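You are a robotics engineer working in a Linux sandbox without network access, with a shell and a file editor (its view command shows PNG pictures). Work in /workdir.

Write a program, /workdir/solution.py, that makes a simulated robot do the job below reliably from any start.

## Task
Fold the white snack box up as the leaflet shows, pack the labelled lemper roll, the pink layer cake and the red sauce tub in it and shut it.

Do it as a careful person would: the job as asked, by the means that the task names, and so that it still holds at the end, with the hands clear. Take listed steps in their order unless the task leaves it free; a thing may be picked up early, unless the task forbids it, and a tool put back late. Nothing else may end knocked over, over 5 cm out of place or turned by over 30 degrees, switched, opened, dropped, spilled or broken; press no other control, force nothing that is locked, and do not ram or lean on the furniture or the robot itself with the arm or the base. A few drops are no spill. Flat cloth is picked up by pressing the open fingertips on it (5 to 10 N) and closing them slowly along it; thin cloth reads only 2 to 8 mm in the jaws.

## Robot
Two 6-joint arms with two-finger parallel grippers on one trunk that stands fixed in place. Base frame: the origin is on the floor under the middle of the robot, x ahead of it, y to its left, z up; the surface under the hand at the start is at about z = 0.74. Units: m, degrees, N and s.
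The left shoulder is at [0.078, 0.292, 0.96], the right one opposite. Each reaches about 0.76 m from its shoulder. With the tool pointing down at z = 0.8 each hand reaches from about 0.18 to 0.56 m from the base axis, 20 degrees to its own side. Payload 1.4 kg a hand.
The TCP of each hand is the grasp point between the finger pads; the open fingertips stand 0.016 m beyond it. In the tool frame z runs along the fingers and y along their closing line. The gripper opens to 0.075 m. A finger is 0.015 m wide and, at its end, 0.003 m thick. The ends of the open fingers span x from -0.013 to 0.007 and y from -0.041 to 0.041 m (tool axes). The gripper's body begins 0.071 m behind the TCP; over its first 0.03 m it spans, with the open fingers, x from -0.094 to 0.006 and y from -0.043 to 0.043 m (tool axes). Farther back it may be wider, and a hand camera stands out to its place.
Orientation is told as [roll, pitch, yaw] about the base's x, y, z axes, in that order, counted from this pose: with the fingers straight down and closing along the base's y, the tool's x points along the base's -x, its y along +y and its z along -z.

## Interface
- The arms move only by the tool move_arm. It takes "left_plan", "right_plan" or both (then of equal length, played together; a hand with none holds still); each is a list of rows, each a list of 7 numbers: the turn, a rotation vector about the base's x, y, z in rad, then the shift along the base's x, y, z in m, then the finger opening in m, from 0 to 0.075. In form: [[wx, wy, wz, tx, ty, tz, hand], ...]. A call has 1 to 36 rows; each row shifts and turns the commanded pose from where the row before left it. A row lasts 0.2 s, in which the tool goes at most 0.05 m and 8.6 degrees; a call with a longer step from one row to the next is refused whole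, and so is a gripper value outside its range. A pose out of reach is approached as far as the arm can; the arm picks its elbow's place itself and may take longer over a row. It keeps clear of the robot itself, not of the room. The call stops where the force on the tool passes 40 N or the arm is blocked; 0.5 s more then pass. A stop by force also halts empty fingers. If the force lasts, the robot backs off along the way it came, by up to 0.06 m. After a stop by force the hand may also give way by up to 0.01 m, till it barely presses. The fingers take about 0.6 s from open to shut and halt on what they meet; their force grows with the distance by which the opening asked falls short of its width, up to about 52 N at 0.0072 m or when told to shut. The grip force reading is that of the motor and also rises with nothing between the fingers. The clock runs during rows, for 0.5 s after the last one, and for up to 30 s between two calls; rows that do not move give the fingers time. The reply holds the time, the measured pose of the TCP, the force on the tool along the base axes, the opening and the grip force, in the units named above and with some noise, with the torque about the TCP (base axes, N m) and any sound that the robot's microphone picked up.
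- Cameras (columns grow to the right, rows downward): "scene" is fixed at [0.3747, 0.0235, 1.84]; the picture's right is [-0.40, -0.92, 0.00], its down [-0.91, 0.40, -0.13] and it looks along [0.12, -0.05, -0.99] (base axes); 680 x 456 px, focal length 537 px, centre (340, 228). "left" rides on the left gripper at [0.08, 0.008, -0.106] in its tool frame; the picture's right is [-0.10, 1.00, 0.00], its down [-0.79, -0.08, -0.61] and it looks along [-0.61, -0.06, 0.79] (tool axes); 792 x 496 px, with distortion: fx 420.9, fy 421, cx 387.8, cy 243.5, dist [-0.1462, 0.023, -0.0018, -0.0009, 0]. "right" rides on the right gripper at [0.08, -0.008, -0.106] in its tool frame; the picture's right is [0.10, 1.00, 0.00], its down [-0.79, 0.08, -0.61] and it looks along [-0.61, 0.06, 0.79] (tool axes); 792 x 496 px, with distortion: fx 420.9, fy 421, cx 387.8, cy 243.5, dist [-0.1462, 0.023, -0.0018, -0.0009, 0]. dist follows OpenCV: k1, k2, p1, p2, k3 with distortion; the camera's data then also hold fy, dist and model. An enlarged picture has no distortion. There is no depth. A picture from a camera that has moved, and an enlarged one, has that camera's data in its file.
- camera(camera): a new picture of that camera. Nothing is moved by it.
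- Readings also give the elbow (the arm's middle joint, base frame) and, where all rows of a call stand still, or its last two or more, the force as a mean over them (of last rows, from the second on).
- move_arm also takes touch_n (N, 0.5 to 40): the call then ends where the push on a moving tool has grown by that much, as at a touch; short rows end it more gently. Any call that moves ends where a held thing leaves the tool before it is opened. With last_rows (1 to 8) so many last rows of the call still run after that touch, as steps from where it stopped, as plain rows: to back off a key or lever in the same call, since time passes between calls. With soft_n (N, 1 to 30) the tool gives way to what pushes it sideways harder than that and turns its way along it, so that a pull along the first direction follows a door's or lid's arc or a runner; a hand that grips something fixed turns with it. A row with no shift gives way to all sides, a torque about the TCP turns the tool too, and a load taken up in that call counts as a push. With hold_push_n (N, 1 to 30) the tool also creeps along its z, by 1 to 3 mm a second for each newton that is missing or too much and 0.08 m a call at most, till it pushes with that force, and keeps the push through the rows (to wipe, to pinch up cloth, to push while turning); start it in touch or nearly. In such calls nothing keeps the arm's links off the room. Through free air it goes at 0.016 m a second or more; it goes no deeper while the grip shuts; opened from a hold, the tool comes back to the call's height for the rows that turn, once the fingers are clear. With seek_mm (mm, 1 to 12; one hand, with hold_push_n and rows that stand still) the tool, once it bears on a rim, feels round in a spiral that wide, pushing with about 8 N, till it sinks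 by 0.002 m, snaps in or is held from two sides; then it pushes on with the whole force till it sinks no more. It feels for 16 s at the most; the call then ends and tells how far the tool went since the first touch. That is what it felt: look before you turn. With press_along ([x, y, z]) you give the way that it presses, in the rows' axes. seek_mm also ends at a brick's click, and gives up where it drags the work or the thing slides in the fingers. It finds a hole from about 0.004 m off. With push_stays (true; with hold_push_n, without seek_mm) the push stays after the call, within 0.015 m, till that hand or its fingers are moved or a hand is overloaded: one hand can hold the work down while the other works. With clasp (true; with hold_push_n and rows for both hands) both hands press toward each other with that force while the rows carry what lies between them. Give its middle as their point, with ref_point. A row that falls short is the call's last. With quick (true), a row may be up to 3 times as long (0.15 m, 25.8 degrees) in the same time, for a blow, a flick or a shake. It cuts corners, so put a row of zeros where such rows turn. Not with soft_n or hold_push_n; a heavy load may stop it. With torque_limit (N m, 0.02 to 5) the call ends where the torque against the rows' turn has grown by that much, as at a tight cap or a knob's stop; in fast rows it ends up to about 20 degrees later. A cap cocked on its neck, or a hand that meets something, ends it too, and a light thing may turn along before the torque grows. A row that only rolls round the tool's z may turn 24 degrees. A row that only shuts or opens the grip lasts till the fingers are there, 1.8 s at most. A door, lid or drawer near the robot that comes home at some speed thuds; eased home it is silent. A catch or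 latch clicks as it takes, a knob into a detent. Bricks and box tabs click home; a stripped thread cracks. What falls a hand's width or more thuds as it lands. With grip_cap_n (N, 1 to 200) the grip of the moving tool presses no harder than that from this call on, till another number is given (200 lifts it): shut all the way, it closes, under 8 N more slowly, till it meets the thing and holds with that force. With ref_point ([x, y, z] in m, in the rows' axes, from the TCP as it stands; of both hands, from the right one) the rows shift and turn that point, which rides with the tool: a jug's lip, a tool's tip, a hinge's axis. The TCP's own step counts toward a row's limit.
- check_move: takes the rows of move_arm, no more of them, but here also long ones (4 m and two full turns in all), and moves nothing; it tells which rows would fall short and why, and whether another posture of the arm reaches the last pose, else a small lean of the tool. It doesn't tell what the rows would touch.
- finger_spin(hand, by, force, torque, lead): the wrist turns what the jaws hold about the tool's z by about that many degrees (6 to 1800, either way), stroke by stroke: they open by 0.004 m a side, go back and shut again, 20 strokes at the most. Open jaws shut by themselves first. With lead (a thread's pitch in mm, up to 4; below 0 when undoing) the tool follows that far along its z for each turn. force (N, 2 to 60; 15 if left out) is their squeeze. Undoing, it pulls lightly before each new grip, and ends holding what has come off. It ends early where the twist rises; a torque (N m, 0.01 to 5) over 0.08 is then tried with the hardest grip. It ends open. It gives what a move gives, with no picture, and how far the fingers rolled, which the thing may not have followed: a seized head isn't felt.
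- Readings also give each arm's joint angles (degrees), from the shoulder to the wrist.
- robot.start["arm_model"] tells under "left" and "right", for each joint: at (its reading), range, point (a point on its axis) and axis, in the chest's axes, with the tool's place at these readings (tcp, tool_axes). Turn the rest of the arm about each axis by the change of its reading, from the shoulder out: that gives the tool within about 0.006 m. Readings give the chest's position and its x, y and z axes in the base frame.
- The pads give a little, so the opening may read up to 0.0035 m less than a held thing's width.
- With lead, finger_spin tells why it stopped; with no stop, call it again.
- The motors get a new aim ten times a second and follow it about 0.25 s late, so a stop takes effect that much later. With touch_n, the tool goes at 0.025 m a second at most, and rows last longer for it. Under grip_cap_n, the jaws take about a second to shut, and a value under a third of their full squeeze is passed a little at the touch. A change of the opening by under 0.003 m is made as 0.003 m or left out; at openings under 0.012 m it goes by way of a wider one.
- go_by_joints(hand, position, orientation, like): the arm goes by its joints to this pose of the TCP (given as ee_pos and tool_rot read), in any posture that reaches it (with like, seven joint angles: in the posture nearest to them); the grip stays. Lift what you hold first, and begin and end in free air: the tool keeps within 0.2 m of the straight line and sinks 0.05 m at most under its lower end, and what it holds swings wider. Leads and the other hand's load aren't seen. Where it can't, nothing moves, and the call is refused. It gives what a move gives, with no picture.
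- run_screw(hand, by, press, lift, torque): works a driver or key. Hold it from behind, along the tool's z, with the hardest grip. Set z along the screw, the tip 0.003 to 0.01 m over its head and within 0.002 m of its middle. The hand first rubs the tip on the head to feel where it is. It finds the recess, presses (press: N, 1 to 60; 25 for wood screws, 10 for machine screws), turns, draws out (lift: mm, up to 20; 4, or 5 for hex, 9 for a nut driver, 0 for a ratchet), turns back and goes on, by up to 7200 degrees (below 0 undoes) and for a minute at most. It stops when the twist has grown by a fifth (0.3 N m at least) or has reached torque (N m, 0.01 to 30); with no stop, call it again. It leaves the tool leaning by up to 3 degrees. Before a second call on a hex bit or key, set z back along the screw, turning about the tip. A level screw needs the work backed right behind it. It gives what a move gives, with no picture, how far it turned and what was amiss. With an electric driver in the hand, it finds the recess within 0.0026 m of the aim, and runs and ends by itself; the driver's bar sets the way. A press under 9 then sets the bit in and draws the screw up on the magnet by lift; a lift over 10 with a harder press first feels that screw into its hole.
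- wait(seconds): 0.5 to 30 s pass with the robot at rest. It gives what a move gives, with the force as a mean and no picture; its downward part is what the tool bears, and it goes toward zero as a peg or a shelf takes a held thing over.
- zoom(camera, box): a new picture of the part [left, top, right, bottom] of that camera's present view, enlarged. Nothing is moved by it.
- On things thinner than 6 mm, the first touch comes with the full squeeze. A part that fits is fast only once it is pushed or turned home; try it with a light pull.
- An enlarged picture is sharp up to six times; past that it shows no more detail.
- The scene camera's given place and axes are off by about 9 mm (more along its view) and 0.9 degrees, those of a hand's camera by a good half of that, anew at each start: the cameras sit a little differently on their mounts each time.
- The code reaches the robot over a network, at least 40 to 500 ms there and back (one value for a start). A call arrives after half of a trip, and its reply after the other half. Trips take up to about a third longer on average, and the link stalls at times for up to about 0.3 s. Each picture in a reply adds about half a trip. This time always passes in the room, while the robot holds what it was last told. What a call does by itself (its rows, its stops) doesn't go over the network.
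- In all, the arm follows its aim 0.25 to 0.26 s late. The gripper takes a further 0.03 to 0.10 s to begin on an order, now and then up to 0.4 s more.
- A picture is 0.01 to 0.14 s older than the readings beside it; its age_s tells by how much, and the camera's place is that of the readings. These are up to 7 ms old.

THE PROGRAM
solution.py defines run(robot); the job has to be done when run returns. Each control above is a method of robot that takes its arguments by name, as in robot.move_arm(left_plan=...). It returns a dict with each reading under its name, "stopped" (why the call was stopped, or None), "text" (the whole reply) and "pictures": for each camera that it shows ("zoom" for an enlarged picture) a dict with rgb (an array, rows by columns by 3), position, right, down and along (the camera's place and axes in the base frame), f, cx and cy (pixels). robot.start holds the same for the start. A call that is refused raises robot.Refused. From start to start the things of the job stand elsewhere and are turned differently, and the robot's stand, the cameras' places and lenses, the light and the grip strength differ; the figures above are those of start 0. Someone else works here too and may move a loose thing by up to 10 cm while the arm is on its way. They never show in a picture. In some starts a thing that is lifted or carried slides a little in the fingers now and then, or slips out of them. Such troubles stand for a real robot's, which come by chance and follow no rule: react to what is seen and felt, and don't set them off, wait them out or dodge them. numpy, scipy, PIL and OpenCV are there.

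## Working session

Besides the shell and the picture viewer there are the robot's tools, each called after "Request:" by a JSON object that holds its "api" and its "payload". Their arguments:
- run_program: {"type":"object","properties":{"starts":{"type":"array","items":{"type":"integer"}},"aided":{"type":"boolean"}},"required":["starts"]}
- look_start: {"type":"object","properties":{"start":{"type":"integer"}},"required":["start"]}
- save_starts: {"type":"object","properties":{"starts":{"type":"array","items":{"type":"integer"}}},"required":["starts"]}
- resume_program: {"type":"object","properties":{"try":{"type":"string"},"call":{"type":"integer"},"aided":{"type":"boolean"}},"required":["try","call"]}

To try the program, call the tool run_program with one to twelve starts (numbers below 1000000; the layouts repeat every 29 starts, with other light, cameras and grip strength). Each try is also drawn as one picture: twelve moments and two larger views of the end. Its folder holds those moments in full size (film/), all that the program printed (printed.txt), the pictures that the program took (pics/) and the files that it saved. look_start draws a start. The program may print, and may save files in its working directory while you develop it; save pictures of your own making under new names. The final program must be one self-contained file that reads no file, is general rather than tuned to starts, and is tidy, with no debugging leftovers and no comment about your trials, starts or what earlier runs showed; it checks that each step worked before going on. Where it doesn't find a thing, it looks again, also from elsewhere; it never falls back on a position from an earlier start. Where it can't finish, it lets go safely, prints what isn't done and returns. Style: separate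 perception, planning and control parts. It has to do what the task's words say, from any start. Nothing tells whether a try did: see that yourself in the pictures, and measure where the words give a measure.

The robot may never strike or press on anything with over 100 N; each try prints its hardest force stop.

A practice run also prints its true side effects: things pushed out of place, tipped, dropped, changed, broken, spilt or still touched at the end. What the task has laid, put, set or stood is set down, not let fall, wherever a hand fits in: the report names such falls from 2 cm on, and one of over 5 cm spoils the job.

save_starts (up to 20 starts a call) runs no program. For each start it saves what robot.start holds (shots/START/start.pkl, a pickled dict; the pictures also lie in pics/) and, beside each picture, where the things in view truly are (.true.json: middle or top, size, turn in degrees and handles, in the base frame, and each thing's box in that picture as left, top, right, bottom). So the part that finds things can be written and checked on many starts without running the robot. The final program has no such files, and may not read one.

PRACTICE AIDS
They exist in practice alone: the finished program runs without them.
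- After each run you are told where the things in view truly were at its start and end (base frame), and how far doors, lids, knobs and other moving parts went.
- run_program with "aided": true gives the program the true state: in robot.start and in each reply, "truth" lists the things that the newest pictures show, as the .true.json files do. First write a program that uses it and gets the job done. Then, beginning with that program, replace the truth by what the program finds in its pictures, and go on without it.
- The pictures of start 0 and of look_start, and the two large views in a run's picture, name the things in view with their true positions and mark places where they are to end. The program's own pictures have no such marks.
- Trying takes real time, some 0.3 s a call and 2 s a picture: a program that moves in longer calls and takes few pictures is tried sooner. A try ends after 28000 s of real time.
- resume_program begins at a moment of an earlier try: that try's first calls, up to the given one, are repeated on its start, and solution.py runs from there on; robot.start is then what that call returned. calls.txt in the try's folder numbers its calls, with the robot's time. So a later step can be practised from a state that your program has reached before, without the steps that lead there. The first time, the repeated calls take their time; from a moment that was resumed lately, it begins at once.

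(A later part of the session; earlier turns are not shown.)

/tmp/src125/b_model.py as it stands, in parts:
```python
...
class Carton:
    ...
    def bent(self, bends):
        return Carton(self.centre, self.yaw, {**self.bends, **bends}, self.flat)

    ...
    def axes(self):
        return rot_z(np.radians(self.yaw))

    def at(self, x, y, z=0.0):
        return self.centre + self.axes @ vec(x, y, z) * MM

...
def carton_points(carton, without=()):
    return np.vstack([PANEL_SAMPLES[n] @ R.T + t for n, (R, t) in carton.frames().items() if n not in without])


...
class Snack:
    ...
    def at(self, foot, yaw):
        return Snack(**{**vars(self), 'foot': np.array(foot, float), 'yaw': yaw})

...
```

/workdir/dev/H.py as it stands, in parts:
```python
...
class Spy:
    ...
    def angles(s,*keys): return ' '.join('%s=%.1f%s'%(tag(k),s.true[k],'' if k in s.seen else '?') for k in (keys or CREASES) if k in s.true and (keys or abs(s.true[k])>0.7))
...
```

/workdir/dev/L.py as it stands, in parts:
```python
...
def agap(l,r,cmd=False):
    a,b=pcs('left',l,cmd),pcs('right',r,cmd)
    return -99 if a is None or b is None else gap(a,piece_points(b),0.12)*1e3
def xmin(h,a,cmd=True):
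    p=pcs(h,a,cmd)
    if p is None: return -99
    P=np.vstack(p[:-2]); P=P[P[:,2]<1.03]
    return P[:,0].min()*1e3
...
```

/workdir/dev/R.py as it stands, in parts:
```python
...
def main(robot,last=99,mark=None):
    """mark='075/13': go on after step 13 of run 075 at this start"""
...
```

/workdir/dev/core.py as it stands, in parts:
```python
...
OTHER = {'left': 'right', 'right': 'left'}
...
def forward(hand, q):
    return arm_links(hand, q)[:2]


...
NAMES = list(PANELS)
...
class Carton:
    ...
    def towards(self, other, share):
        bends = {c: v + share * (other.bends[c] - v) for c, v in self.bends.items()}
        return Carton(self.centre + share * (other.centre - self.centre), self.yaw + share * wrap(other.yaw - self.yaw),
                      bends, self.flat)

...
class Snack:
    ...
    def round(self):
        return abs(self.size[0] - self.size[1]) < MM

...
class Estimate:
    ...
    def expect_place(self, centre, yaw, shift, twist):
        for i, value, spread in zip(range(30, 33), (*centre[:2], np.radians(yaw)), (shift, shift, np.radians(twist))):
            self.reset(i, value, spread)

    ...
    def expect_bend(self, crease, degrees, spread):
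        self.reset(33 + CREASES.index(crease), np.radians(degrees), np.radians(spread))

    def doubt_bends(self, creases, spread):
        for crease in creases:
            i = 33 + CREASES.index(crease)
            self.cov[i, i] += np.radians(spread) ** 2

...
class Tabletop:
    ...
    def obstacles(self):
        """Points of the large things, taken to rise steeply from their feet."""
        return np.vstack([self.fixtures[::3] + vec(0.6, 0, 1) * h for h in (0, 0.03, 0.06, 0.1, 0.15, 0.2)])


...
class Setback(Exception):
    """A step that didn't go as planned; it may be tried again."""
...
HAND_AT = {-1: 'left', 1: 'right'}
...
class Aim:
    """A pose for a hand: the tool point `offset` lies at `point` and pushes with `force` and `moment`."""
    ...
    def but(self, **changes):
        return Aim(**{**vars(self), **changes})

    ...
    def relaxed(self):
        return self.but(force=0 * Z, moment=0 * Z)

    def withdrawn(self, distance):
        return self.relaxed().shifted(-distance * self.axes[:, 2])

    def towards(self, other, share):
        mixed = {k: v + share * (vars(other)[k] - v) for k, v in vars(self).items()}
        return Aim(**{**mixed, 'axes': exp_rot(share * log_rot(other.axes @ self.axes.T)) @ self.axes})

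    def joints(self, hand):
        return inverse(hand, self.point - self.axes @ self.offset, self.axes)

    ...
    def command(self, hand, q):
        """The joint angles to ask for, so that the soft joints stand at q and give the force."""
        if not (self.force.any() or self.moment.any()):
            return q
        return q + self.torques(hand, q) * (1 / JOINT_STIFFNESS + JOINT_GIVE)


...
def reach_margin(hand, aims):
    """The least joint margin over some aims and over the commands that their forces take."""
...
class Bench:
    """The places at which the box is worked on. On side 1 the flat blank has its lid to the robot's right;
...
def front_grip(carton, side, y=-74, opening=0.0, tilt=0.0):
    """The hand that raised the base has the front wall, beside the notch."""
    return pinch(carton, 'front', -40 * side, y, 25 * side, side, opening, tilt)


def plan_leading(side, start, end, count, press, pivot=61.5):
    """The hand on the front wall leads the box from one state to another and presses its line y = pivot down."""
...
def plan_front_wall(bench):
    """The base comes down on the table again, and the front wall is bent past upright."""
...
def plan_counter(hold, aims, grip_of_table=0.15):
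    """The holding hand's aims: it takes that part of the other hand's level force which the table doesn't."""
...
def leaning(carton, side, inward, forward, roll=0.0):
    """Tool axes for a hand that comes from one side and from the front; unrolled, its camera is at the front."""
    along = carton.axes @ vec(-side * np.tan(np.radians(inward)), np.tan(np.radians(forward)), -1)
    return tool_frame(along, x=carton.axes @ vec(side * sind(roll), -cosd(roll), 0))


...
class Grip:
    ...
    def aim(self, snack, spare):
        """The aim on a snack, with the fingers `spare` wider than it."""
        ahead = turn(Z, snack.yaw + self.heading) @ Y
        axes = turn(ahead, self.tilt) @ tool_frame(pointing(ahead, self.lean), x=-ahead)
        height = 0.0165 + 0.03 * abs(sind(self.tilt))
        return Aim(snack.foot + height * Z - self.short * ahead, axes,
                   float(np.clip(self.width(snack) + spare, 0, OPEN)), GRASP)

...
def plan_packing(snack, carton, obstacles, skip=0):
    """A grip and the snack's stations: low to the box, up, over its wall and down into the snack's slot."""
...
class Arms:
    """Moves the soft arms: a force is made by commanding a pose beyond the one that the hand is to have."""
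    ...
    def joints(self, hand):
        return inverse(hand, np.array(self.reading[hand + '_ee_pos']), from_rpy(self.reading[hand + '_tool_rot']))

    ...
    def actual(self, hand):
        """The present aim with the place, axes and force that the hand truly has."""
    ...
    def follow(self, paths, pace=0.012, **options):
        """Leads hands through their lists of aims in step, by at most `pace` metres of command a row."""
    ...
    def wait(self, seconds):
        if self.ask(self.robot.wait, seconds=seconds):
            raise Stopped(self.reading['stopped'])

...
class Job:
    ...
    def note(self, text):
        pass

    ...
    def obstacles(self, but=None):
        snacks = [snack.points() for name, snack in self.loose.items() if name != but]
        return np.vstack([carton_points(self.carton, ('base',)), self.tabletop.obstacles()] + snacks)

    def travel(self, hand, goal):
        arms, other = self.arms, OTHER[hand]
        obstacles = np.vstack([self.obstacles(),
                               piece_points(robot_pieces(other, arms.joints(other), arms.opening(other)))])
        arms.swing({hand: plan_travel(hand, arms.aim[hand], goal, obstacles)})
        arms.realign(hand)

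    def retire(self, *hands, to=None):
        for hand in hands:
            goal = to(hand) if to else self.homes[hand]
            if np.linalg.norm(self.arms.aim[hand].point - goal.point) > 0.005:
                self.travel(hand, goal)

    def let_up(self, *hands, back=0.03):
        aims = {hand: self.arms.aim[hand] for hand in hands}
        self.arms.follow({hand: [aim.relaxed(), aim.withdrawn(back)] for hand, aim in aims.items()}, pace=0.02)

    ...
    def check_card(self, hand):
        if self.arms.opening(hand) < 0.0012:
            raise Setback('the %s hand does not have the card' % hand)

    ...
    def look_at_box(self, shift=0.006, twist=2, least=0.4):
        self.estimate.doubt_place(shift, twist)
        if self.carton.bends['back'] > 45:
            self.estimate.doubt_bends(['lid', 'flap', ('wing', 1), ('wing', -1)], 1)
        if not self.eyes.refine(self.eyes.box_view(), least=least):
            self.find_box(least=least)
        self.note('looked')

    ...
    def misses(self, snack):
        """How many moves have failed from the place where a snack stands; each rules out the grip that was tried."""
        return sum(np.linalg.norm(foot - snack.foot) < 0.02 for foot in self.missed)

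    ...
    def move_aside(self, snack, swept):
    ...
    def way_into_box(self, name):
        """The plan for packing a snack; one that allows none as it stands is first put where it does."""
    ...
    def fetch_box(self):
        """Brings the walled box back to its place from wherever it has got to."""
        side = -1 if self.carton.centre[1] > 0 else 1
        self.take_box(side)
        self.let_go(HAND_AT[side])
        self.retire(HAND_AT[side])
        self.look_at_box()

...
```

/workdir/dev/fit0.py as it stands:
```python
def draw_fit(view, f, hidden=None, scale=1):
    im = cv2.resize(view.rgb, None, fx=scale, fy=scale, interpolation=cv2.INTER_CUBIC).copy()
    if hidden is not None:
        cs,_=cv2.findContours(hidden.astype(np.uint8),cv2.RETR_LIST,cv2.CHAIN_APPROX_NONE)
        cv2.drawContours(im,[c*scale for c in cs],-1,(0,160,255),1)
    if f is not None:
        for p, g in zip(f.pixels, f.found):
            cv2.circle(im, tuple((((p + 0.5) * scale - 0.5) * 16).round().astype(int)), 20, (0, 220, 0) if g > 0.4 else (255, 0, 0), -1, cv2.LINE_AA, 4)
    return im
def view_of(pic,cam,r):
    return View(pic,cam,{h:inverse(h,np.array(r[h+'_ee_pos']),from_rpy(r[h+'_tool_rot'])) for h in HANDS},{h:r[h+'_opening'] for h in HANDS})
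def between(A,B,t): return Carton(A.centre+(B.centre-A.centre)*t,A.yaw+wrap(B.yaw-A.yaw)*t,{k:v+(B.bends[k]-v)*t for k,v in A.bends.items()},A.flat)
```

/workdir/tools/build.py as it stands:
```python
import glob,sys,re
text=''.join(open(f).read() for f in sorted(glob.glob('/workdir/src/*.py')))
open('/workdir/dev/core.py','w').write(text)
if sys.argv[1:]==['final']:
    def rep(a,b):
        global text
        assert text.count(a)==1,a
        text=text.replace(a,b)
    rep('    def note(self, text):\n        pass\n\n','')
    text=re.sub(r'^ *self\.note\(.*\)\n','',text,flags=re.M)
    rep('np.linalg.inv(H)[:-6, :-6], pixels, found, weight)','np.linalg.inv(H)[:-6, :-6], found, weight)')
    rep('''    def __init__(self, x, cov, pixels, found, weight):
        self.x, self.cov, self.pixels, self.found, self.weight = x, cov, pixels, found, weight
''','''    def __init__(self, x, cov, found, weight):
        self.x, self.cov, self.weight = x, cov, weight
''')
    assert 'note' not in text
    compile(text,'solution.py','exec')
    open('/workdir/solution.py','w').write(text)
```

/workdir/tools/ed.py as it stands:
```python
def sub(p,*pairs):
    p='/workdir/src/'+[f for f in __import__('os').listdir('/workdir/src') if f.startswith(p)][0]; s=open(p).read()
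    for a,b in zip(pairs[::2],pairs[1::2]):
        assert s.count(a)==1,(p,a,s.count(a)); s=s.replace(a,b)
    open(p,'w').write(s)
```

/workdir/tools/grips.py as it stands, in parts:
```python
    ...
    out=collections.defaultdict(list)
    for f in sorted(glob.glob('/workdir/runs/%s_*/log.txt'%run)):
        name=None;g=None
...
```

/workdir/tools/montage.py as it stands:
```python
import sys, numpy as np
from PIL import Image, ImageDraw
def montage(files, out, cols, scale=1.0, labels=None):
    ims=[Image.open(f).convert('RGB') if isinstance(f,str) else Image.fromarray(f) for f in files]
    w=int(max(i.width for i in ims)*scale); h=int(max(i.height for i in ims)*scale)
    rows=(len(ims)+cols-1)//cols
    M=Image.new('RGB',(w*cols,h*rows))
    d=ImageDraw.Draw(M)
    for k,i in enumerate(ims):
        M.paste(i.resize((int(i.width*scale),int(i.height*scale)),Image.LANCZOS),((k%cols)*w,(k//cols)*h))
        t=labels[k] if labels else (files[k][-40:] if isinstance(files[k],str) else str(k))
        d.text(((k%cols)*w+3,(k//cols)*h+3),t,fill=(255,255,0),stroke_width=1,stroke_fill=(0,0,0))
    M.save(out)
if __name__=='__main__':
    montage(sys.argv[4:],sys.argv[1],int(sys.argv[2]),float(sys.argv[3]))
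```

```bash
cd /workdir; grep -H "overfolded" runs/1[012]*_start*/log.txt | sed 's/runs\///; s/\/log.txt//' | awk -F'|' '{split($1,a,":"); split($2,b," "); printf "%s %s %s; ", a[1], b[1], b[2]}'; echo; python3 - <<'EOF'
import sys; sys.path.insert(0,'/workdir/tools')
from ed import sub
sub('d','''def plan_overfolding(carton, bench):
    """The base is slid aside and laid far over toward the lid, for a wall springs back by almost half. Pressed down
    before it is upright, it would give at the front wall's crease instead."""
    start, upright, end = (bench.tipped.bent({'back': angle}) for angle in (50, 89, 148))
    return (plan_leading(bench.side, carton.bent({'back': 45}), start, 3, 0)
            + plan_leading(bench.side, start, upright, 3, 0) + plan_leading(bench.side, upright, end, 4, 5))
''','''def lid_hold(bench):
    """Shut fingertips keep the lid from sliding away."""
    side, carton = bench.side, bench.tipped
    return Aim(carton.at(-25 * side, 205, 3), leaning(carton, side, -12, -21, 90), 0.0, force=-12 * Z)


def plan_tipping(bench):
    """Against the held lid the base is pushed past upright. Twisted there instead, it might give at the front wall."""
    push = bench.tipped.axes[:, 1]
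    return [front_grip(bench.tipped.bent({'back': angle}), bench.side).but(force=force * push - 4 * Z)
            for angle, force in ((56, 4.5), (66, 4.7), (78, 3.5), (88, 2.8), (97, 2.1))]


def plan_overfolding(bench):
    """The base is laid far over toward the lid, for a wall springs back by almost half."""
    return plan_leading(bench.side, bench.tipped.bent({'back': 77}), bench.tipped.bent({'back': 148}), 6, 5)
''')
sub('g','''    def raise_walls(self):
''','''    def overfold_back_wall(self, hand):
        """The hand on the front wall slides the blank aside and folds the base over; the other one gives it a start."""
        bench, arms, holder = self.bench, self.arms, OTHER[hand]
        aside, hold = bench.tipped.bent({'back': 50}), lid_hold(bench)
        arms.follow({hand: plan_leading(bench.side, self.carton, aside, 3, 0)}, pace=0.02)
        self.estimate.expect_place(aside.centre, aside.yaw, 0.012, 4)
        self.note('aside')
        self.travel(holder, hold.withdrawn(0.03))
        arms.follow({holder: [hold.relaxed(), hold]})
        self.note('lid held')
        tipping, overfolding = plan_tipping(bench), plan_overfolding(bench)
        arms.follow({hand: tipping, holder: plan_counter(hold, tipping)})
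        self.note('tipped')
        arms.follow({hand: overfolding[:1], holder: [hold]})
        self.estimate.expect_bend('back', 89, 3)
        self.let_up(holder)
        self.retire(holder)
        self.note('alone')
        arms.follow({hand: overfolding[1:]}, pace=0.02)
        arms.wait(15)
        self.note('overfolded')
        self.check_card(hand)

    def raise_walls(self):
''')
sub('g','''        arms.follow({hand: plan_overfolding(self.carton, bench)}, pace=0.02)
        arms.wait(15)
        self.note('overfolded')
        self.check_card(hand)
        arms.follow({hand: plan_front_wall(bench)}''','''        self.overfold_back_wall(hand)
        arms.follow({hand: plan_front_wall(bench)}''')
sub('g','''        self.loose[snack.name] = stations[-1]
        self.missed.pop()''','''        self.loose[snack.name] = stations[-1]
        self.missed.clear()''')
sub('g','''    def way_into_box(self, name):
        """The plan for packing a snack; one that allows none as it stands is first put where it does."""
        for _ in range(3):
            snack = self.loose[name]
            plan = plan_packing(snack, self.carton, self.obstacles(but=name), self.misses(snack))
            if plan:
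                return plan
            self.move_aside(snack, np.vstack([carton_points(self.carton) + shift * Y for shift in (-0.04, 0, 0.04)]))
        raise Setback('there is no way to get the %s into the box' % name)

    def pack(self, name):
        self.look_at_box()
''','''    def way_into_box(self, name):
        """The plan for packing a snack. Where there is none, the snack or the box is first put where there is."""
        for remedy in ('snack', 'box', 'snack', None):
            snack = self.loose[name]
            plan = plan_packing(snack, self.carton, self.obstacles(but=name), self.misses(snack))
            if plan:
                return plan
            if remedy == 'snack':
                self.move_aside(snack, np.vstack([carton_points(self.carton) + y * Y for y in (-0.04, 0, 0.04)]))
            elif remedy == 'box':
                self.fetch_box()
        raise Setback('there is no way to get the %s into the box' % name)

    def pack(self, name):
        for crease in LID_CREASES:
            self.estimate.expect_bend(crease, 0, 0.5)
        self.estimate.expect_bend('back', 89, 1)
        self.look_at_box()
''')
sub('g',"self.estimate.doubt_bends(['lid', 'flap', ('wing', 1), ('wing', -1)], 1)","self.estimate.doubt_bends(LID_CREASES, 1)")
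EOF
grep -n "^CREASES" -A2 src/b_model.py; cat /tmp/stub.py
```

```text
103_start104 front=-4.8 back=138.9; 103_start105 front=-2.6 back=138.5; 103_start113 front=125.7 back=24.4; 103_start114 front=-3.2 back=138.7; 103_start115 front=-3.8 back=138.8; 103_start121 front=-2.0 back=138.5; 103_start148 front=-3.1 back=138.7; 103_start169 front=-3.6 back=139.8; 103_start89 front=-4.4 back=138.9; 103_start94 front=-3.1 back=138.6; 103_start98 front=-4.2 back=138.8; 105_start113 front=-4.2 back=138.8; 105_start114 front=-4.2 back=138.8; 105_start169 front=-3.0 back=139.8; 105_start177 front=-4.6 back=138.8; 105_start178 front=-3.9 back=138.7; 105_start179 front=-4.4 back=138.9; 105_start185 front=-3.6 back=138.7; 105_start191 front=-4.6 back=138.9; 105_start20 front=-4.0 back=138.8; 105_start37 front=-3.8 back=138.7; 105_start42 front=-4.3 back=138.8; 105_start97 front=-4.5 back=138.9; 108_start20 front=-4.9 back=139.0; 108_start37 front=-2.8 back=138.5; 108_start42 front=-5.0 back=138.9; 108_start97 front=-4.3 back=138.9; 115_start113 front=-1.6 back=138.4; 115_start114 front=-7.2 back=139.2; 115_start177 front=-3.8 back=138.8; 115_start178 front=-4.4 back=138.8; 115_start179 front=-3.6 back=138.7; 115_start219 front=123.4 back=27.0; 115_start97 front=-5.0 back=139.1; 126_start227 front=121.7 back=27.3; 
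68:CREASES = NAMES[1:]
69-
70-
import sys,os; sys.path.insert(0,'/workdir/dev')
from R import *
def run(robot): main(robot)
```

```bash
cd /workdir; python3 - <<'EOF'
import sys; sys.path.insert(0,'/workdir/tools')
from ed import sub
sub('b',"CREASES = NAMES[1:]\n","CREASES = NAMES[1:]\nLID_CREASES = ('lid', 'flap', ('wing', 1), ('wing', -1))\n")
EOF
cat > /tmp/tip2.py <<'EOF'
import sys; sys.path.insert(0,'/workdir/dev')
from L import *
LID=('lid','flap',('wing',1),('wing',-1))
for side in (1,-1):
  for setback in (0,0.045):
    b=Bench(side,setback); hand,holder=HAND_AT[-side],HAND_AT[side]; h=lid_hold(b); T=plan_tipping(b); H=plan_counter(h,T); O=plan_overfolding(b)
    pair=lambda a,k:(a,k) if hand=='left' else (k,a)
    print(side,setback,'reach',round(reach_margin(holder,H+[h.withdrawn(0.03)])),round(reach_margin(hand,T+O)),'xmin',[round(xmin(holder,k)) for k in H+[h.withdrawn(0.03)]],'arm',[[round(agap(*pair(a,k),c)) for c in (0,1)] for a,k in zip(T+O[:1],H+[h])],'out',round(agap(*pair(O[0],h.withdrawn(0.03)),1)))
    print('   cmd step', [round(np.linalg.norm(forward(hand,a.command(hand,a.joints(hand)))[0]-forward(hand,a.joints(hand))[0])*1e3) for a in T+O], [round(np.linalg.norm(forward(holder,a.command(holder,a.joints(holder)))[0]-forward(holder,a.joints(holder))[0])*1e3) for a in H])
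EOF
python3 /tmp/tip2.py; grep MARK runs/115_start219/log.txt runs/103_start113/log.txt runs/126_start227/log.txt
```

```text
1 0 reach 60 27 xmin [267, 267, 264, 262, 259, 273] arm [[120, 120], [120, 120], [98, 105], [70, 84], [48, 67], [67, 80]] out 69
   cmd step [31, 35, 32, 30, 27, 22, 23, 24, 27, 32, 38] [39, 38, 45, 49, 54]
1 0.045 reach 59 27 xmin [243, 243, 239, 237, 234, 248] arm [[120, 120], [120, 120], [96, 102], [69, 80], [47, 64], [66, 77]] out 69
   cmd step [30, 34, 31, 28, 25, 21, 21, 22, 26, 31, 37] [36, 35, 43, 47, 52]
-1 0 reach 60 27 xmin [267, 267, 264, 262, 259, 273] arm [[120, 120], [120, 120], [104, 109], [82, 90], [61, 78], [80, 95]] out 84
   cmd step [31, 35, 32, 30, 27, 22, 23, 24, 27, 32, 38] [39, 38, 45, 49, 54]
-1 0.045 reach 59 27 xmin [243, 243, 239, 237, 234, 248] arm [[120, 120], [120, 120], [98, 104], [77, 86], [58, 75], [76, 90]] out 81
   cmd step [30, 34, 31, 28, 25, 21, 21, 22, 26, 31, 37] [36, 35, 43, 47, 52]
runs/115_start219/log.txt:MARK 0 call 23 t=31
runs/115_start219/log.txt:MARK 1 call 144 t=193
runs/103_start113/log.txt:MARK 0 call 23 t=35
runs/103_start113/log.txt:MARK 1 call 197 t=354
runs/103_start113/log.txt:MARK 2 call 243 t=494
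runs/126_start227/log.txt:MARK 0 call 29 t=41
runs/126_start227/log.txt:MARK 1 call 185 t=280
```

```bash
cd /workdir; cat > solution.py <<'EOF'
import sys,os; sys.path.insert(0,'/workdir/dev')
from R import *
def run(robot): main(robot,last=2,mark={'227':'126/1','219':'115/1'}[os.getcwd().split('start')[-1]])
EOF
python3 tools/build.py
```

```text
(no output)
```

Request:
{"api": "resume_program", "payload": {"try": "126_start227", "call": 185, "aided": true}}

```text
start 227: the program ran to its end; ended at 383 s after 33 calls; force stops 0; side effects: none; picture: runs/127_start227/film.png
truly, at the start (base frame, m): white snack box middle [0.46, -0.228, 0.741], turned -72.0 degrees; labelled lemper roll middle [0.509, 0.155, 0.757], turned 0.0 degrees; white snack box inside top [0.464, -0.226, 0.743], turned -72.0 degrees; pink layer cake middle [0.685, 0.034, 0.751], turned -47.0 degrees; red sauce tub middle [0.491, -0.54, 0.753], turned 104.0 degrees; white snack box front wall middle [0.371, -0.257, 0.741], turned to 0.0 degrees (shut 90.0, open 0.0); white snack box right front ear middle [0.41, -0.373, 0.741], turned to -0.0 degrees (shut 90.0, open 0.0); white snack box left front ear middle [0.334, -0.14, 0.741], turned to -0.0 degrees (shut 90.0, open 0.0); white snack box right outer wall middle [0.501, -0.352, 0.741], turned to 0.0 degrees (shut 90.0, open 0.0); white snack box left outer wall middle [0.42, -0.103, 0.741], turned to 0.0 degrees (shut 90.0, open 0.0); white snack box right wall top middle [0.512, -0.386, 0.741], turned to 0.0 degrees (shut 90.0, open 0.0); white snack box left wall top middle [0.409, -0.069, 0.741], turned to 0.0 degrees (shut 90.0, open 0.0); white snack box back wall middle [0.55, -0.199, 0.741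], turned to -0.0 degrees (shut 90.0, open 0.0); white snack box right inner wall middle [0.523, -0.42, 0.741], turned to 0.0 degrees (shut 90.0, open 0.0); white snack box left inner wall middle [0.398, -0.035, 0.741], turned to 0.0 degrees (shut 90.0, open 0.0); white snack box right back ear middle [0.586, -0.316, 0.741], turned to 0.0 degrees (shut 90.0, open 0.0)
truly, at the end (base frame, m): white snack box middle [0.448, -0.033, 0.741], turned -60.0 degrees; labelled lemper roll middle [0.559, 0.35, 0.757], turned 7.0 degrees; white snack box inside top [0.452, -0.031, 0.743], turned -60.0 degrees; pink layer cake middle [0.407, -0.457, 0.751], turned -171.0 degrees; red sauce tub middle [0.491, -0.54, 0.753], turned 104.0 degrees; white snack box right front ear middle [0.447, -0.175, 0.77], turned to -0.8 degrees (shut 90.0, open 0.0); white snack box left inner wall middle [0.346, 0.142, 0.742], turned to 0.1 degrees (shut 90.0, open 0.0); white snack box front wall middle [0.385, -0.07, 0.771], turned to 68.4 degrees (shut 90.0, open 0.0); white snack box right inner wall middle [0.55, -0.207, 0.742], turned to -0.0 degrees (shut 90.0, open 0.0); white snack box right wall top middle [0.533, -0.177, 0.742], turned to 0.0 degrees (shut 90.0, open 0.0); white snack box left wall top middle [0.364, 0.111, 0.742], turned to -0.1 degrees (shut 90.0, open 0.0); white snack box left lid wing middle [0.486, 0.118, 0.858], turned to 0.5 degrees (shut 90.0, open 0.0); white snack box right outer wall middle [0.514, -0.146, 0.742], turned to 0.5 degrees (shut 90.0, open 0.0); white snack box left back ear middle [0.45, 0.11, 0.77], turned to -1.5 degrees (shut 90.0, open 0.0); white snack box left outer wall middle [0.382, 0.08, 0.742], turned to 0.0 degrees (shut 90.0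, open 0.0); white snack box left front ear middle [0.323, 0.036, 0.771], turned to 0.0 degrees (shut 90.0, open 0.0)
truly, parts that move: white snack box front wall turns from 90 (shut) to 0 (open) degrees: 0 at the start, -2 to 116.7 on the way, 68.4 at the end; white snack box right front ear turns from 90 (shut) to 0 (open) degrees: -0 at the start, -0.8 to 0.1 on the way, -0.8 at the end; white snack box left front ear turns from 90 (shut) to 0 (open) degrees: -0 at the start, -0 to -0 on the way, 0 at the end; white snack box right outer wall turns from 90 (shut) to 0 (open) degrees: 0 at the start, -2.4 to 1.8 on the way, 0.5 at the end; white snack box left outer wall turns from 90 (shut) to 0 (open) degrees: 0 at the start, -1 to 2 on the way, 0 at the end; white snack box right wall top turns from 90 (shut) to 0 (open) degrees: 0 at the start, 0 to 0.1 on the way, 0 at the end; white snack box left wall top turns from 90 (shut) to 0 (open) degrees: 0 at the start, -0.1 to 0 on the way, -0.1 at the end; white snack box back wall turns from 90 (shut) to 0 (open) degrees: -0 at the start, -0 to 139.8 on the way, 67.5 at the end
ok | setbacks 0 | lid=0.3? flap=0.7?
```

```bash
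cd /workdir; cat runs/127_start227/log.txt
```

```text
== 2 raise the front and back walls
[1s 0.70 w367]#186 looked box d(-4,19,2) | 
[2s 0.70 w307][3r 0.84 w170]#192 edge l(-28,89,6)F(0,-1,-22)o74 r(-37,-126,0)F(0,5,-2)o29 box d(-3,17,2) | 
#194 raised l(-26,89,7)F(0,-4,-22)o74 r(-35,-24,167)F(0,5,-6)o29 box d(-4,48,2) tilt60 | front=8.2 back=59.4 o-=1.9
[4r 0.64 w175]#197 tilt 21.06681195249818 l(-28,89,7)F(0,-1,-22)o74 r(16,-117,101)F(0,0,-0)o50 box d(-2,22,3) tilt21 | front=1.0 back=20.7
#201 pinched r(39,-38,91)F(-0,-0,1)o2 box d(-3,34,3) tilt41 | front=4.2 back=40.2 o+=1.0 o-=0.7
#202 aside r(39,-22,106)F(-1,-0,0)o2 box d(19,47,0) tilt44 | front=5.4 back=39.0 o+=-0.3 o-=-1.0
#204 lid held l(26,216,5)F(-1,-3,-16)o0 r(37,-20,106)F(0,-1,-0)o2 box d(15,47,-1) tilt47 | front=3.0 back=40.0 lid=6.5 flap=0.7
#205 tipped l(26,216,5)F(-1,-3,-16)o0 r(45,83,137)F(-1,1,-3)o3 box d(16,91,-1) tilt93 | back=92.7 lid=0.0
#208 alone r(43,58,135)F(-0,0,-4)o2 box d(15,81,1) tilt82 | front=6.7 back=81.7 o-=0.1
#210 overfolded r(47,191,84)F(2,-2,-9)o2 box d(15,143,1) tilt148 | front=-2.0 back=139.8 lid=7.5 be+=-4.3 o+=-1.8
#212 front bent r(71,58,14)F(-1,-1,-2)o2 box d(52,135,-10) tilt1 | front=116.7 back=67.4 lid=0.3 fe+=-0.8 be+=1.4 o+=1.3 be-=-1.5
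#213 turned r(-32,63,17)F(-0,1,-0)o2 box d(43,111,-92) tilt1 | front=75.2
[5s 0.77 w312]#216 looked box d(-16,9,2) | front=68.4 o+=0.5
[6s 0.78 w311]#217 measured back 67.6 true back=67.5? box d(-16,9,2) | 
MARK 2 call 217 t=382
END ok | front=68.4 back=67.5? fe+=-0.8 be+=1.4? be-=-1.5
```

Request:
{"api": "resume_program", "payload": {"try": "115_start219", "call": 144, "aided": true}}

```text
start 219: the program ran to its end; ended at 295 s after 34 calls; force stops 0; side effects: none; picture: runs/128_start219/film.png
truly, at the start (base frame, m): white snack box middle [0.476, -0.036, 0.741], turned 35.0 degrees; labelled lemper roll middle [0.491, 0.357, 0.757], turned 178.0 degrees; white snack box inside top [0.473, -0.033, 0.743], turned 35.0 degrees; pink layer cake middle [0.54, 0.252, 0.751], turned 40.0 degrees; red sauce tub middle [0.473, -0.343, 0.753], turned -113.0 degrees; white snack box left wall top middle [0.339, -0.131, 0.741], turned to -0.0 degrees (shut 90.0, open 0.0); white snack box left inner wall middle [0.31, -0.152, 0.741], turned to -0.0 degrees (shut 90.0, open 0.0); white snack box left outer wall middle [0.368, -0.111, 0.741], turned to -0.0 degrees (shut 90.0, open 0.0); white snack box left back ear middle [0.322, -0.03, 0.741], turned to 0.0 degrees (shut 90.0, open 0.0); white snack box tuck flap middle [0.318, 0.19, 0.741], turned to -0.0 degrees (shut 90.0, open 0.0); white snack box left front ear middle [0.428, -0.182, 0.741], turned to -0.0 degrees (shut 90.0, open 0.0); white snack box lid middle [0.369, 0.117, 0.741], turned to -0.0 degrees (shut 90.0, open 0.0); white snack box left lid wing middle [0.277, 0.054, 0.741], turned to 0.0 degrees (shut 90.0, open 0.0); white snack box back wall middle [0.422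, 0.041, 0.741], turned to -0.0 degrees (shut 90.0, open 0.0); white snack box right lid wing middle [0.46, 0.181, 0.741], turned to 0.0 degrees (shut 90.0, open 0.0); white snack box front wall middle [0.529, -0.113, 0.741], turned to 0.0 degrees (shut 90.0, open 0.0)
truly, at the end (base frame, m): white snack box middle [0.449, -0.058, 0.741], turned -63.0 degrees; labelled lemper roll middle [0.493, 0.397, 0.757], turned -167.0 degrees; white snack box inside top [0.452, -0.056, 0.743], turned -63.0 degrees; pink layer cake middle [0.573, 0.318, 0.751], turned 2.0 degrees; red sauce tub middle [0.46, -0.425, 0.753], turned 141.0 degrees; white snack box right front ear middle [0.438, -0.2, 0.771], turned to 0.0 degrees (shut 90.0, open 0.0); white snack box left inner wall middle [0.358, 0.123, 0.742], turned to 0.0 degrees (shut 90.0, open 0.0); white snack box left wall top middle [0.374, 0.091, 0.742], turned to -0.0 degrees (shut 90.0, open 0.0); white snack box front wall middle [0.383, -0.091, 0.771], turned to 68.5 degrees (shut 90.0, open 0.0); white snack box right inner wall middle [0.539, -0.239, 0.742], turned to 0.0 degrees (shut 90.0, open 0.0); white snack box left lid wing middle [0.497, 0.091, 0.858], turned to 0.2 degrees (shut 90.0, open 0.0); white snack box right wall top middle [0.523, -0.207, 0.742], turned to -0.0 degrees (shut 90.0, open 0.0); white snack box right outer wall middle [0.507, -0.175, 0.742], turned to 0.0 degrees (shut 90.0, open 0.0); white snack box left back ear middle [0.46, 0.084, 0.77], turned to 0.0 degrees (shut 90.0, open 0.0); white snack box left outer wall middle [0.39, 0.059, 0.742], turned to 0.0 degrees (shut 90.0, open 0.0); white snack box left front ear middle [0.329, 0.019, 0.771], turned to 0.0 degrees (shut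 90.0, open 0.0)
truly, parts that move: white snack box left wall top turns from 90 (shut) to 0 (open) degrees: -0 at the start, -0 to -0 on the way, -0 at the end; white snack box left inner wall turns from 90 (shut) to 0 (open) degrees: -0 at the start, -0 to -0 on the way, 0 at the end; white snack box left outer wall turns from 90 (shut) to 0 (open) degrees: -0 at the start, -0 to 2.5 on the way, 0 at the end; white snack box left back ear turns from 90 (shut) to 0 (open) degrees: 0 at the start, -0.9 to 0.5 on the way, 0 at the end; white snack box tuck flap turns from 90 (shut) to 0 (open) degrees: -0 at the start, -0 to 0.7 on the way, 0.7 at the end; white snack box left front ear turns from 90 (shut) to 0 (open) degrees: -0 at the start, -0 to -0 on the way, 0 at the end; white snack box lid turns from 90 (shut) to 0 (open) degrees: -0 at the start, -1.1 to 13.1 on the way, -1.1 at the end; white snack box left lid wing turns from 90 (shut) to 0 (open) degrees: 0 at the start, 0 to 0.2 on the way, 0.2 at the end
ok | setbacks 0 | lid=-1.1? flap=0.7?
```

```bash
cd /workdir; cat runs/128_start219/log.txt; head -5 solution.py; ls runs | tail -4
```

```text
== 2 raise the front and back walls
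[1s 0.83 w365]#145 looked box d(-4,-8,-1) | 
[2s 0.83 w333][3r 0.85 w148]#151 edge l(-31,88,4)F(0,-0,-20)o74 r(-35,-125,0)F(-0,5,-2)o30 box d(-5,-8,-1) | 
#153 raised l(-29,88,5)F(0,-3,-21)o74 r(-36,-28,165)F(-0,5,-5)o30 box d(-5,22,-1) tilt58 | front=7.9 back=58.0 o-=2.1
[4r 0.63 w176]#156 tilt 19.6567072170459 l(-31,89,4)F(0,-0,-21)o74 r(17,-120,100)F(0,0,-0)o50 box d(-5,-4,-1) tilt20 | front=0.7 back=19.5
#160 pinched r(38,-37,91)F(-0,-0,1)o2 box d(-5,8,-1) tilt41 | front=4.0 back=40.1 o+=0.8 o-=0.6
#161 aside r(40,-24,106)F(0,-0,-0)o2 box d(-5,30,-2) tilt43 | front=5.7 back=38.8
#163 lid held l(26,212,4)F(-1,-2,-14)o0 r(40,-24,106)F(0,-0,-0)o2 box d(-5,29,-2) tilt44 | front=5.1 lid=5.5 flap=0.7
#164 tipped l(26,212,4)F(-1,-2,-14)o0 r(41,83,143)F(1,1,-6)o2 box d(-4,75,-2) tilt92 | front=4.2 back=91.6 lid=-0.0
#167 alone r(40,57,141)F(1,0,-6)o2 box d(-4,64,-2) tilt81 | front=7.7 back=80.7
#169 overfolded r(47,186,85)F(2,-1,-9)o2 box d(2,112,-2) tilt153 | front=-5.5 back=140.1 lid=12.1 be+=-4.8 o+=-1.4
#172 front bent r(73,60,19)F(-0,-2,-4)o2 box d(39,114,-12) | front=117.0 back=67.9 lid=0.1 be+=1.3 o+=0.2
#173 turned r(-28,64,19)F(-1,0,-0)o2 box d(31,89,-95) | front=73.5 lid=-1.1
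[5s 0.82 w301]#176 looked box d(6,-8,-1) | front=68.5
[6s 0.82 w301]#177 measured back 68.1 true back=67.9? box d(6,-8,-1) | 
MARK 2 call 177 t=294
END ok | front=68.5 back=67.9? lid=-1.1? be+=1.3?
import sys,os; sys.path.insert(0,'/workdir/dev')
from R import *
def run(robot): main(robot,last=2,mark={'227':'126/1','219':'115/1'}[os.getcwd().split('start')[-1]])
125_start235
126_start227
127_start227
128_start219
```

```bash
cd /workdir; cat > solution.py <<'EOF'
import sys,os; sys.path.insert(0,'/workdir/dev')
from R import *
import core
follow=core.Arms.follow
def stepped(self,paths,pace=0.012,**o):
    p=next(iter(paths.values()))
    if len(paths)==1 and len(p)==5 and p[0].force[2]==-5:
        h=next(iter(paths))
        for a in p:
            for k in (self.aim[h].towards(a,0.5),a):
                follow(self,{h:[k]},pace,**o); print('   step',self.robot.angles('front','back','lid'),self.actual(h).force.round(1))
        return
    return follow(self,paths,pace,**o)
core.Arms.follow=stepped
def run(robot): main(robot,last=2,mark={'227':'126/1','219':'115/1'}[os.getcwd().split('start')[-1]])
EOF
```

```text
(no output)
```

Request:
{"api": "resume_program", "payload": {"try": "126_start227", "call": 185, "aided": true}}

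```text
start 227: the program ran to its end; ended at 390 s after 42 calls; force stops 0; side effects: none; picture: runs/129_start227/film.png
truly, at the start (base frame, m): white snack box middle [0.46, -0.228, 0.741], turned -72.0 degrees; labelled lemper roll middle [0.509, 0.155, 0.757], turned 0.0 degrees; white snack box inside top [0.464, -0.226, 0.743], turned -72.0 degrees; pink layer cake middle [0.685, 0.034, 0.751], turned -47.0 degrees; red sauce tub middle [0.491, -0.54, 0.753], turned 104.0 degrees; white snack box front wall middle [0.371, -0.257, 0.741], turned to 0.0 degrees (shut 90.0, open 0.0); white snack box right front ear middle [0.41, -0.373, 0.741], turned to -0.0 degrees (shut 90.0, open 0.0); white snack box left front ear middle [0.334, -0.14, 0.741], turned to -0.0 degrees (shut 90.0, open 0.0); white snack box right outer wall middle [0.501, -0.352, 0.741], turned to 0.0 degrees (shut 90.0, open 0.0); white snack box left outer wall middle [0.42, -0.103, 0.741], turned to 0.0 degrees (shut 90.0, open 0.0); white snack box right wall top middle [0.512, -0.386, 0.741], turned to 0.0 degrees (shut 90.0, open 0.0); white snack box left wall top middle [0.409, -0.069, 0.741], turned to 0.0 degrees (shut 90.0, open 0.0); white snack box back wall middle [0.55, -0.199, 0.741], turned to -0.0 degrees (shut 90.0, open 0.0); white snack box right inner wall middle [0.523, -0.42, 0.741], turned to 0.0 degrees (shut 90.0, open 0.0); white snack box left inner wall middle [0.398, -0.035, 0.741], turned to 0.0 degrees (shut 90.0, open 0.0); white snack box right back ear middle [0.586, -0.316, 0.741], turned to 0.0 degrees (shut 90.0, open 0.0)
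truly, at the end (base frame, m): white snack box middle [0.449, -0.031, 0.741], turned -60.0 degrees; labelled lemper roll middle [0.559, 0.35, 0.757], turned 7.0 degrees; white snack box inside top [0.452, -0.029, 0.743], turned -60.0 degrees; pink layer cake middle [0.407, -0.457, 0.751], turned -171.0 degrees; red sauce tub middle [0.491, -0.54, 0.753], turned 104.0 degrees; white snack box right front ear middle [0.447, -0.174, 0.77], turned to -0.5 degrees (shut 90.0, open 0.0); white snack box left inner wall middle [0.347, 0.143, 0.742], turned to 0.1 degrees (shut 90.0, open 0.0); white snack box front wall middle [0.385, -0.068, 0.772], turned to 68.6 degrees (shut 90.0, open 0.0); white snack box right inner wall middle [0.55, -0.206, 0.742], turned to -0.0 degrees (shut 90.0, open 0.0); white snack box left wall top middle [0.365, 0.113, 0.742], turned to -0.1 degrees (shut 90.0, open 0.0); white snack box right wall top middle [0.533, -0.175, 0.742], turned to 0.0 degrees (shut 90.0, open 0.0); white snack box left lid wing middle [0.487, 0.12, 0.858], turned to 0.1 degrees (shut 90.0, open 0.0); white snack box right outer wall middle [0.515, -0.144, 0.742], turned to 0.5 degrees (shut 90.0, open 0.0); white snack box left back ear middle [0.451, 0.112, 0.77], turned to -1.4 degrees (shut 90.0, open 0.0); white snack box left outer wall middle [0.383, 0.082, 0.742], turned to 0.1 degrees (shut 90.0, open 0.0); white snack box left front ear middle [0.324, 0.038, 0.771], turned to 0.0 degrees (shut 90.0, open 0.0)
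truly, parts that move: white snack box front wall turns from 90 (shut) to 0 (open) degrees: 0 at the start, -6.9 to 117.1 on the way, 68.6 at the end; white snack box right front ear turns from 90 (shut) to 0 (open) degrees: -0 at the start, -0.5 to 0.1 on the way, -0.5 at the end; white snack box left front ear turns from 90 (shut) to 0 (open) degrees: -0 at the start, -0 to -0 on the way, 0 at the end; white snack box right outer wall turns from 90 (shut) to 0 (open) degrees: 0 at the start, -2.1 to 2 on the way, 0.5 at the end; white snack box left outer wall turns from 90 (shut) to 0 (open) degrees: 0 at the start, -0.7 to 2.1 on the way, 0.1 at the end; white snack box right wall top turns from 90 (shut) to 0 (open) degrees: 0 at the start, 0 to 0 on the way, 0 at the end; white snack box left wall top turns from 90 (shut) to 0 (open) degrees: 0 at the start, -0.1 to 0 on the way, -0.1 at the end; white snack box back wall turns from 90 (shut) to 0 (open) degrees: -0 at the start, -0 to 140.1 on the way, 67.7 at the end
ok | setbacks 0 | lid=0.3? flap=1.3?
```

```bash
cd /workdir; cat runs/129_start227/log.txt | cut -c1-170; cp /tmp/solution125.py solution.py
```

```text
== 2 raise the front and back walls
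[1s 0.70 w367]#186 looked box d(-4,19,2) | 
[2s 0.70 w308][3r 0.84 w172]#192 edge l(-28,88,6)F(0,-1,-22)o74 r(-37,-127,0)F(0,5,-2)o29 box d(-3,17,2) | 
#194 raised l(-27,88,7)F(0,-3,-22)o74 r(-36,-24,166)F(0,5,-5)o29 box d(-4,48,2) tilt59 | front=8.3 back=59.1 o+=1.6 o-=2.1
[4r 0.64 w176]#197 tilt 20.600305553338583 l(-27,88,7)F(0,-1,-22)o74 r(17,-117,101)F(0,0,-1)o50 box d(-2,22,3) tilt20 | front=0.8 back=20.3
#201 pinched r(39,-38,91)F(-0,-0,1)o2 box d(-3,33,3) tilt41 | front=4.4 back=39.9 o+=0.9 o-=0.9
#202 aside r(41,-22,107)F(-1,-0,0)o2 box d(15,45,2) tilt45 | back=39.3
#204 lid held l(26,215,5)F(-1,-3,-16)o0 r(41,-22,107)F(-1,-0,0)o2 box d(15,43,3) tilt46 | front=3.2 lid=6.9 flap=1.3
#205 tipped l(26,215,5)F(-1,-3,-16)o0 r(43,84,137)F(-0,1,-4)o2 box d(12,89,2) tilt94 | front=2.2 back=93.9 lid=0.0
#208 alone r(42,58,136)F(0,0,-4)o2 box d(13,79,2) tilt84 | front=5.1 back=83.8
   step front=7.1 back=87.1 lid=0.0 [ 0.2  0.7 -4.7]
   step front=5.6 back=93.9 lid=0.0 [ 0.3  0.4 -5. ]
   step front=4.3 back=100.4 lid=0.2 [ 1.   0.5 -6.1]
   step front=1.9 back=108.3 lid=0.4 [ 1.2  0.4 -6. ]
   step front=-1.0 back=116.5 lid=0.3 [ 1.8  0.1 -6.3]
   step front=-3.9 back=124.6 lid=0.4 [ 1.9 -0.2 -5.9]
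   step front=-6.9 back=132.9 lid=0.5 [ 2.1 -0.6 -5.6]
   step front=-4.7 back=136.5 lid=1.1 [ 1.   0.2 -5.7]
   step front=-4.3 back=138.1 lid=5.9 [ 1.7  0.1 -7.1]
   step front=-4.2 back=139.4 lid=11.0 [ 2.4 -0.1 -8.3]
#219 overfolded r(47,189,81)F(2,-1,-8)o2 box d(15,138,1) tilt151 | front=-4.6 back=140.1 lid=10.6 be+=-4.9 o+=-1.3 o-=-0.7
#221 front bent r(71,57,14)F(-1,-1,-2)o2 box d(52,135,-10) tilt1 | front=117.1 back=67.6 lid=0.3 be+=1.4 o+=1.0 w+=1.3 be-=-1.4 o-=0.3
#222 turned r(-31,63,17)F(-1,1,0)o2 box d(45,112,-92) tilt1 | front=74.8
[5s 0.77 w312]#225 looked box d(-17,10,2) | front=68.6
[6s 0.77 w312]#226 measured back 67.7 true back=67.7? box d(-17,10,2) | 
MARK 2 call 226 t=388
END ok | front=68.6 back=67.7? flap=1.3? be+=1.4 w+=1.3? be-=-1.4
```

```bash
cd /workdir; python3 tools/build.py final; awk 'length>120' solution.py; grep -n "note(" solution.py | head; python3 -c "
import ast,sys; t=ast.parse(open('solution.py').read()); print(len(open('solution.py').readlines()),'lines')
import solution; print(solution.run)"; rm -rf __pycache__; cp solution.py /tmp/solution130.py; cp solution.py dev/solution130.py; rm -rf /tmp/src130; cp -r src /tmp/src130; diff /tmp/solution125.py solution.py
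```

```text
2693 lines
<function run at 0x7f298b9082c0>
230a231
> LID_CREASES = ('lid', 'flap', ('wing', 1), ('wing', -1))
1181,1186c1182,1197
< def plan_overfolding(carton, bench):
<     """The base is slid aside and laid far over toward the lid, for a wall springs back by almost half. Pressed down
<     before it is upright, it would give at the front wall's crease instead."""
<     start, upright, end = (bench.tipped.bent({'back': angle}) for angle in (50, 89, 148))
<     return (plan_leading(bench.side, carton.bent({'back': 45}), start, 3, 0)
<             + plan_leading(bench.side, start, upright, 3, 0) + plan_leading(bench.side, upright, end, 4, 5))
---
> def lid_hold(bench):
>     """Shut fingertips keep the lid from sliding away."""
>     side, carton = bench.side, bench.tipped
>     return Aim(carton.at(-25 * side, 205, 3), leaning(carton, side, -12, -21, 90), 0.0, force=-12 * Z)
> 
> 
> def plan_tipping(bench):
>     """Against the held lid the base is pushed past upright. Twisted there instead, it might give at the front wall."""
>     push = bench.tipped.axes[:, 1]
>     return [front_grip(bench.tipped.bent({'back': angle}), bench.side).but(force=force * push - 4 * Z)
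>             for angle, force in ((56, 4.5), (66, 4.7), (78, 3.5), (88, 2.8), (97, 2.1))]
> 
> 
> def plan_overfolding(bench):
>     """The base is laid far over toward the lid, for a wall springs back by almost half."""
>     return plan_leading(bench.side, bench.tipped.bent({'back': 77}), bench.tipped.bent({'back': 148}), 6, 5)
2110c2121
<             self.estimate.doubt_bends(['lid', 'flap', ('wing', 1), ('wing', -1)], 1)
---
>             self.estimate.doubt_bends(LID_CREASES, 1)
2241c2252
<         self.missed.pop()
---
>         self.missed.clear()
2276,2277c2287,2288
<         """The plan for packing a snack; one that allows none as it stands is first put where it does."""
<         for _ in range(3):
---
>         """The plan for packing a snack. Where there is none, the snack or the box is first put where there is."""
>         for remedy in ('snack', 'box', 'snack', None):
2282c2293,2296
<             self.move_aside(snack, np.vstack([carton_points(self.carton) + shift * Y for shift in (-0.04, 0, 0.04)]))
---
>             if remedy == 'snack':
>                 self.move_aside(snack, np.vstack([carton_points(self.carton) + y * Y for y in (-0.04, 0, 0.04)]))
>             elif remedy == 'box':
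>                 self.fetch_box()
2285a2300,2302
>         for crease in LID_CREASES:
>             self.estimate.expect_bend(crease, 0, 0.5)
>         self.estimate.expect_bend('back', 89, 1)
2353a2371,2388
>     def overfold_back_wall(self, hand):
>         """The hand on the front wall slides the blank aside and folds the base over; the other one gives it a start."""
>         bench, arms, holder = self.bench, self.arms, OTHER[hand]
>         aside, hold = bench.tipped.bent({'back': 50}), lid_hold(bench)
>         arms.follow({hand: plan_leading(bench.side, self.carton, aside, 3, 0)}, pace=0.02)
>         self.estimate.expect_place(aside.centre, aside.yaw, 0.012, 4)
>         self.travel(holder, hold.withdrawn(0.03))
>         arms.follow({holder: [hold.relaxed(), hold]})
>         tipping, overfolding = plan_tipping(bench), plan_overfolding(bench)
>         arms.follow({hand: tipping, holder: plan_counter(hold, tipping)})
>         arms.follow({hand: overfolding[:1], holder: [hold]})
>         self.estimate.expect_bend('back', 89, 3)
>         self.let_up(holder)
>         self.retire(holder)
>         arms.follow({hand: overfolding[1:]}, pace=0.02)
>         arms.wait(15)
>         self.check_card(hand)
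> 
2372,2374c2407
<         arms.follow({hand: plan_overfolding(self.carton, bench)}, pace=0.02)
<         arms.wait(15)
<         self.check_card(hand)
---
>         self.overfold_back_wall(hand)
```

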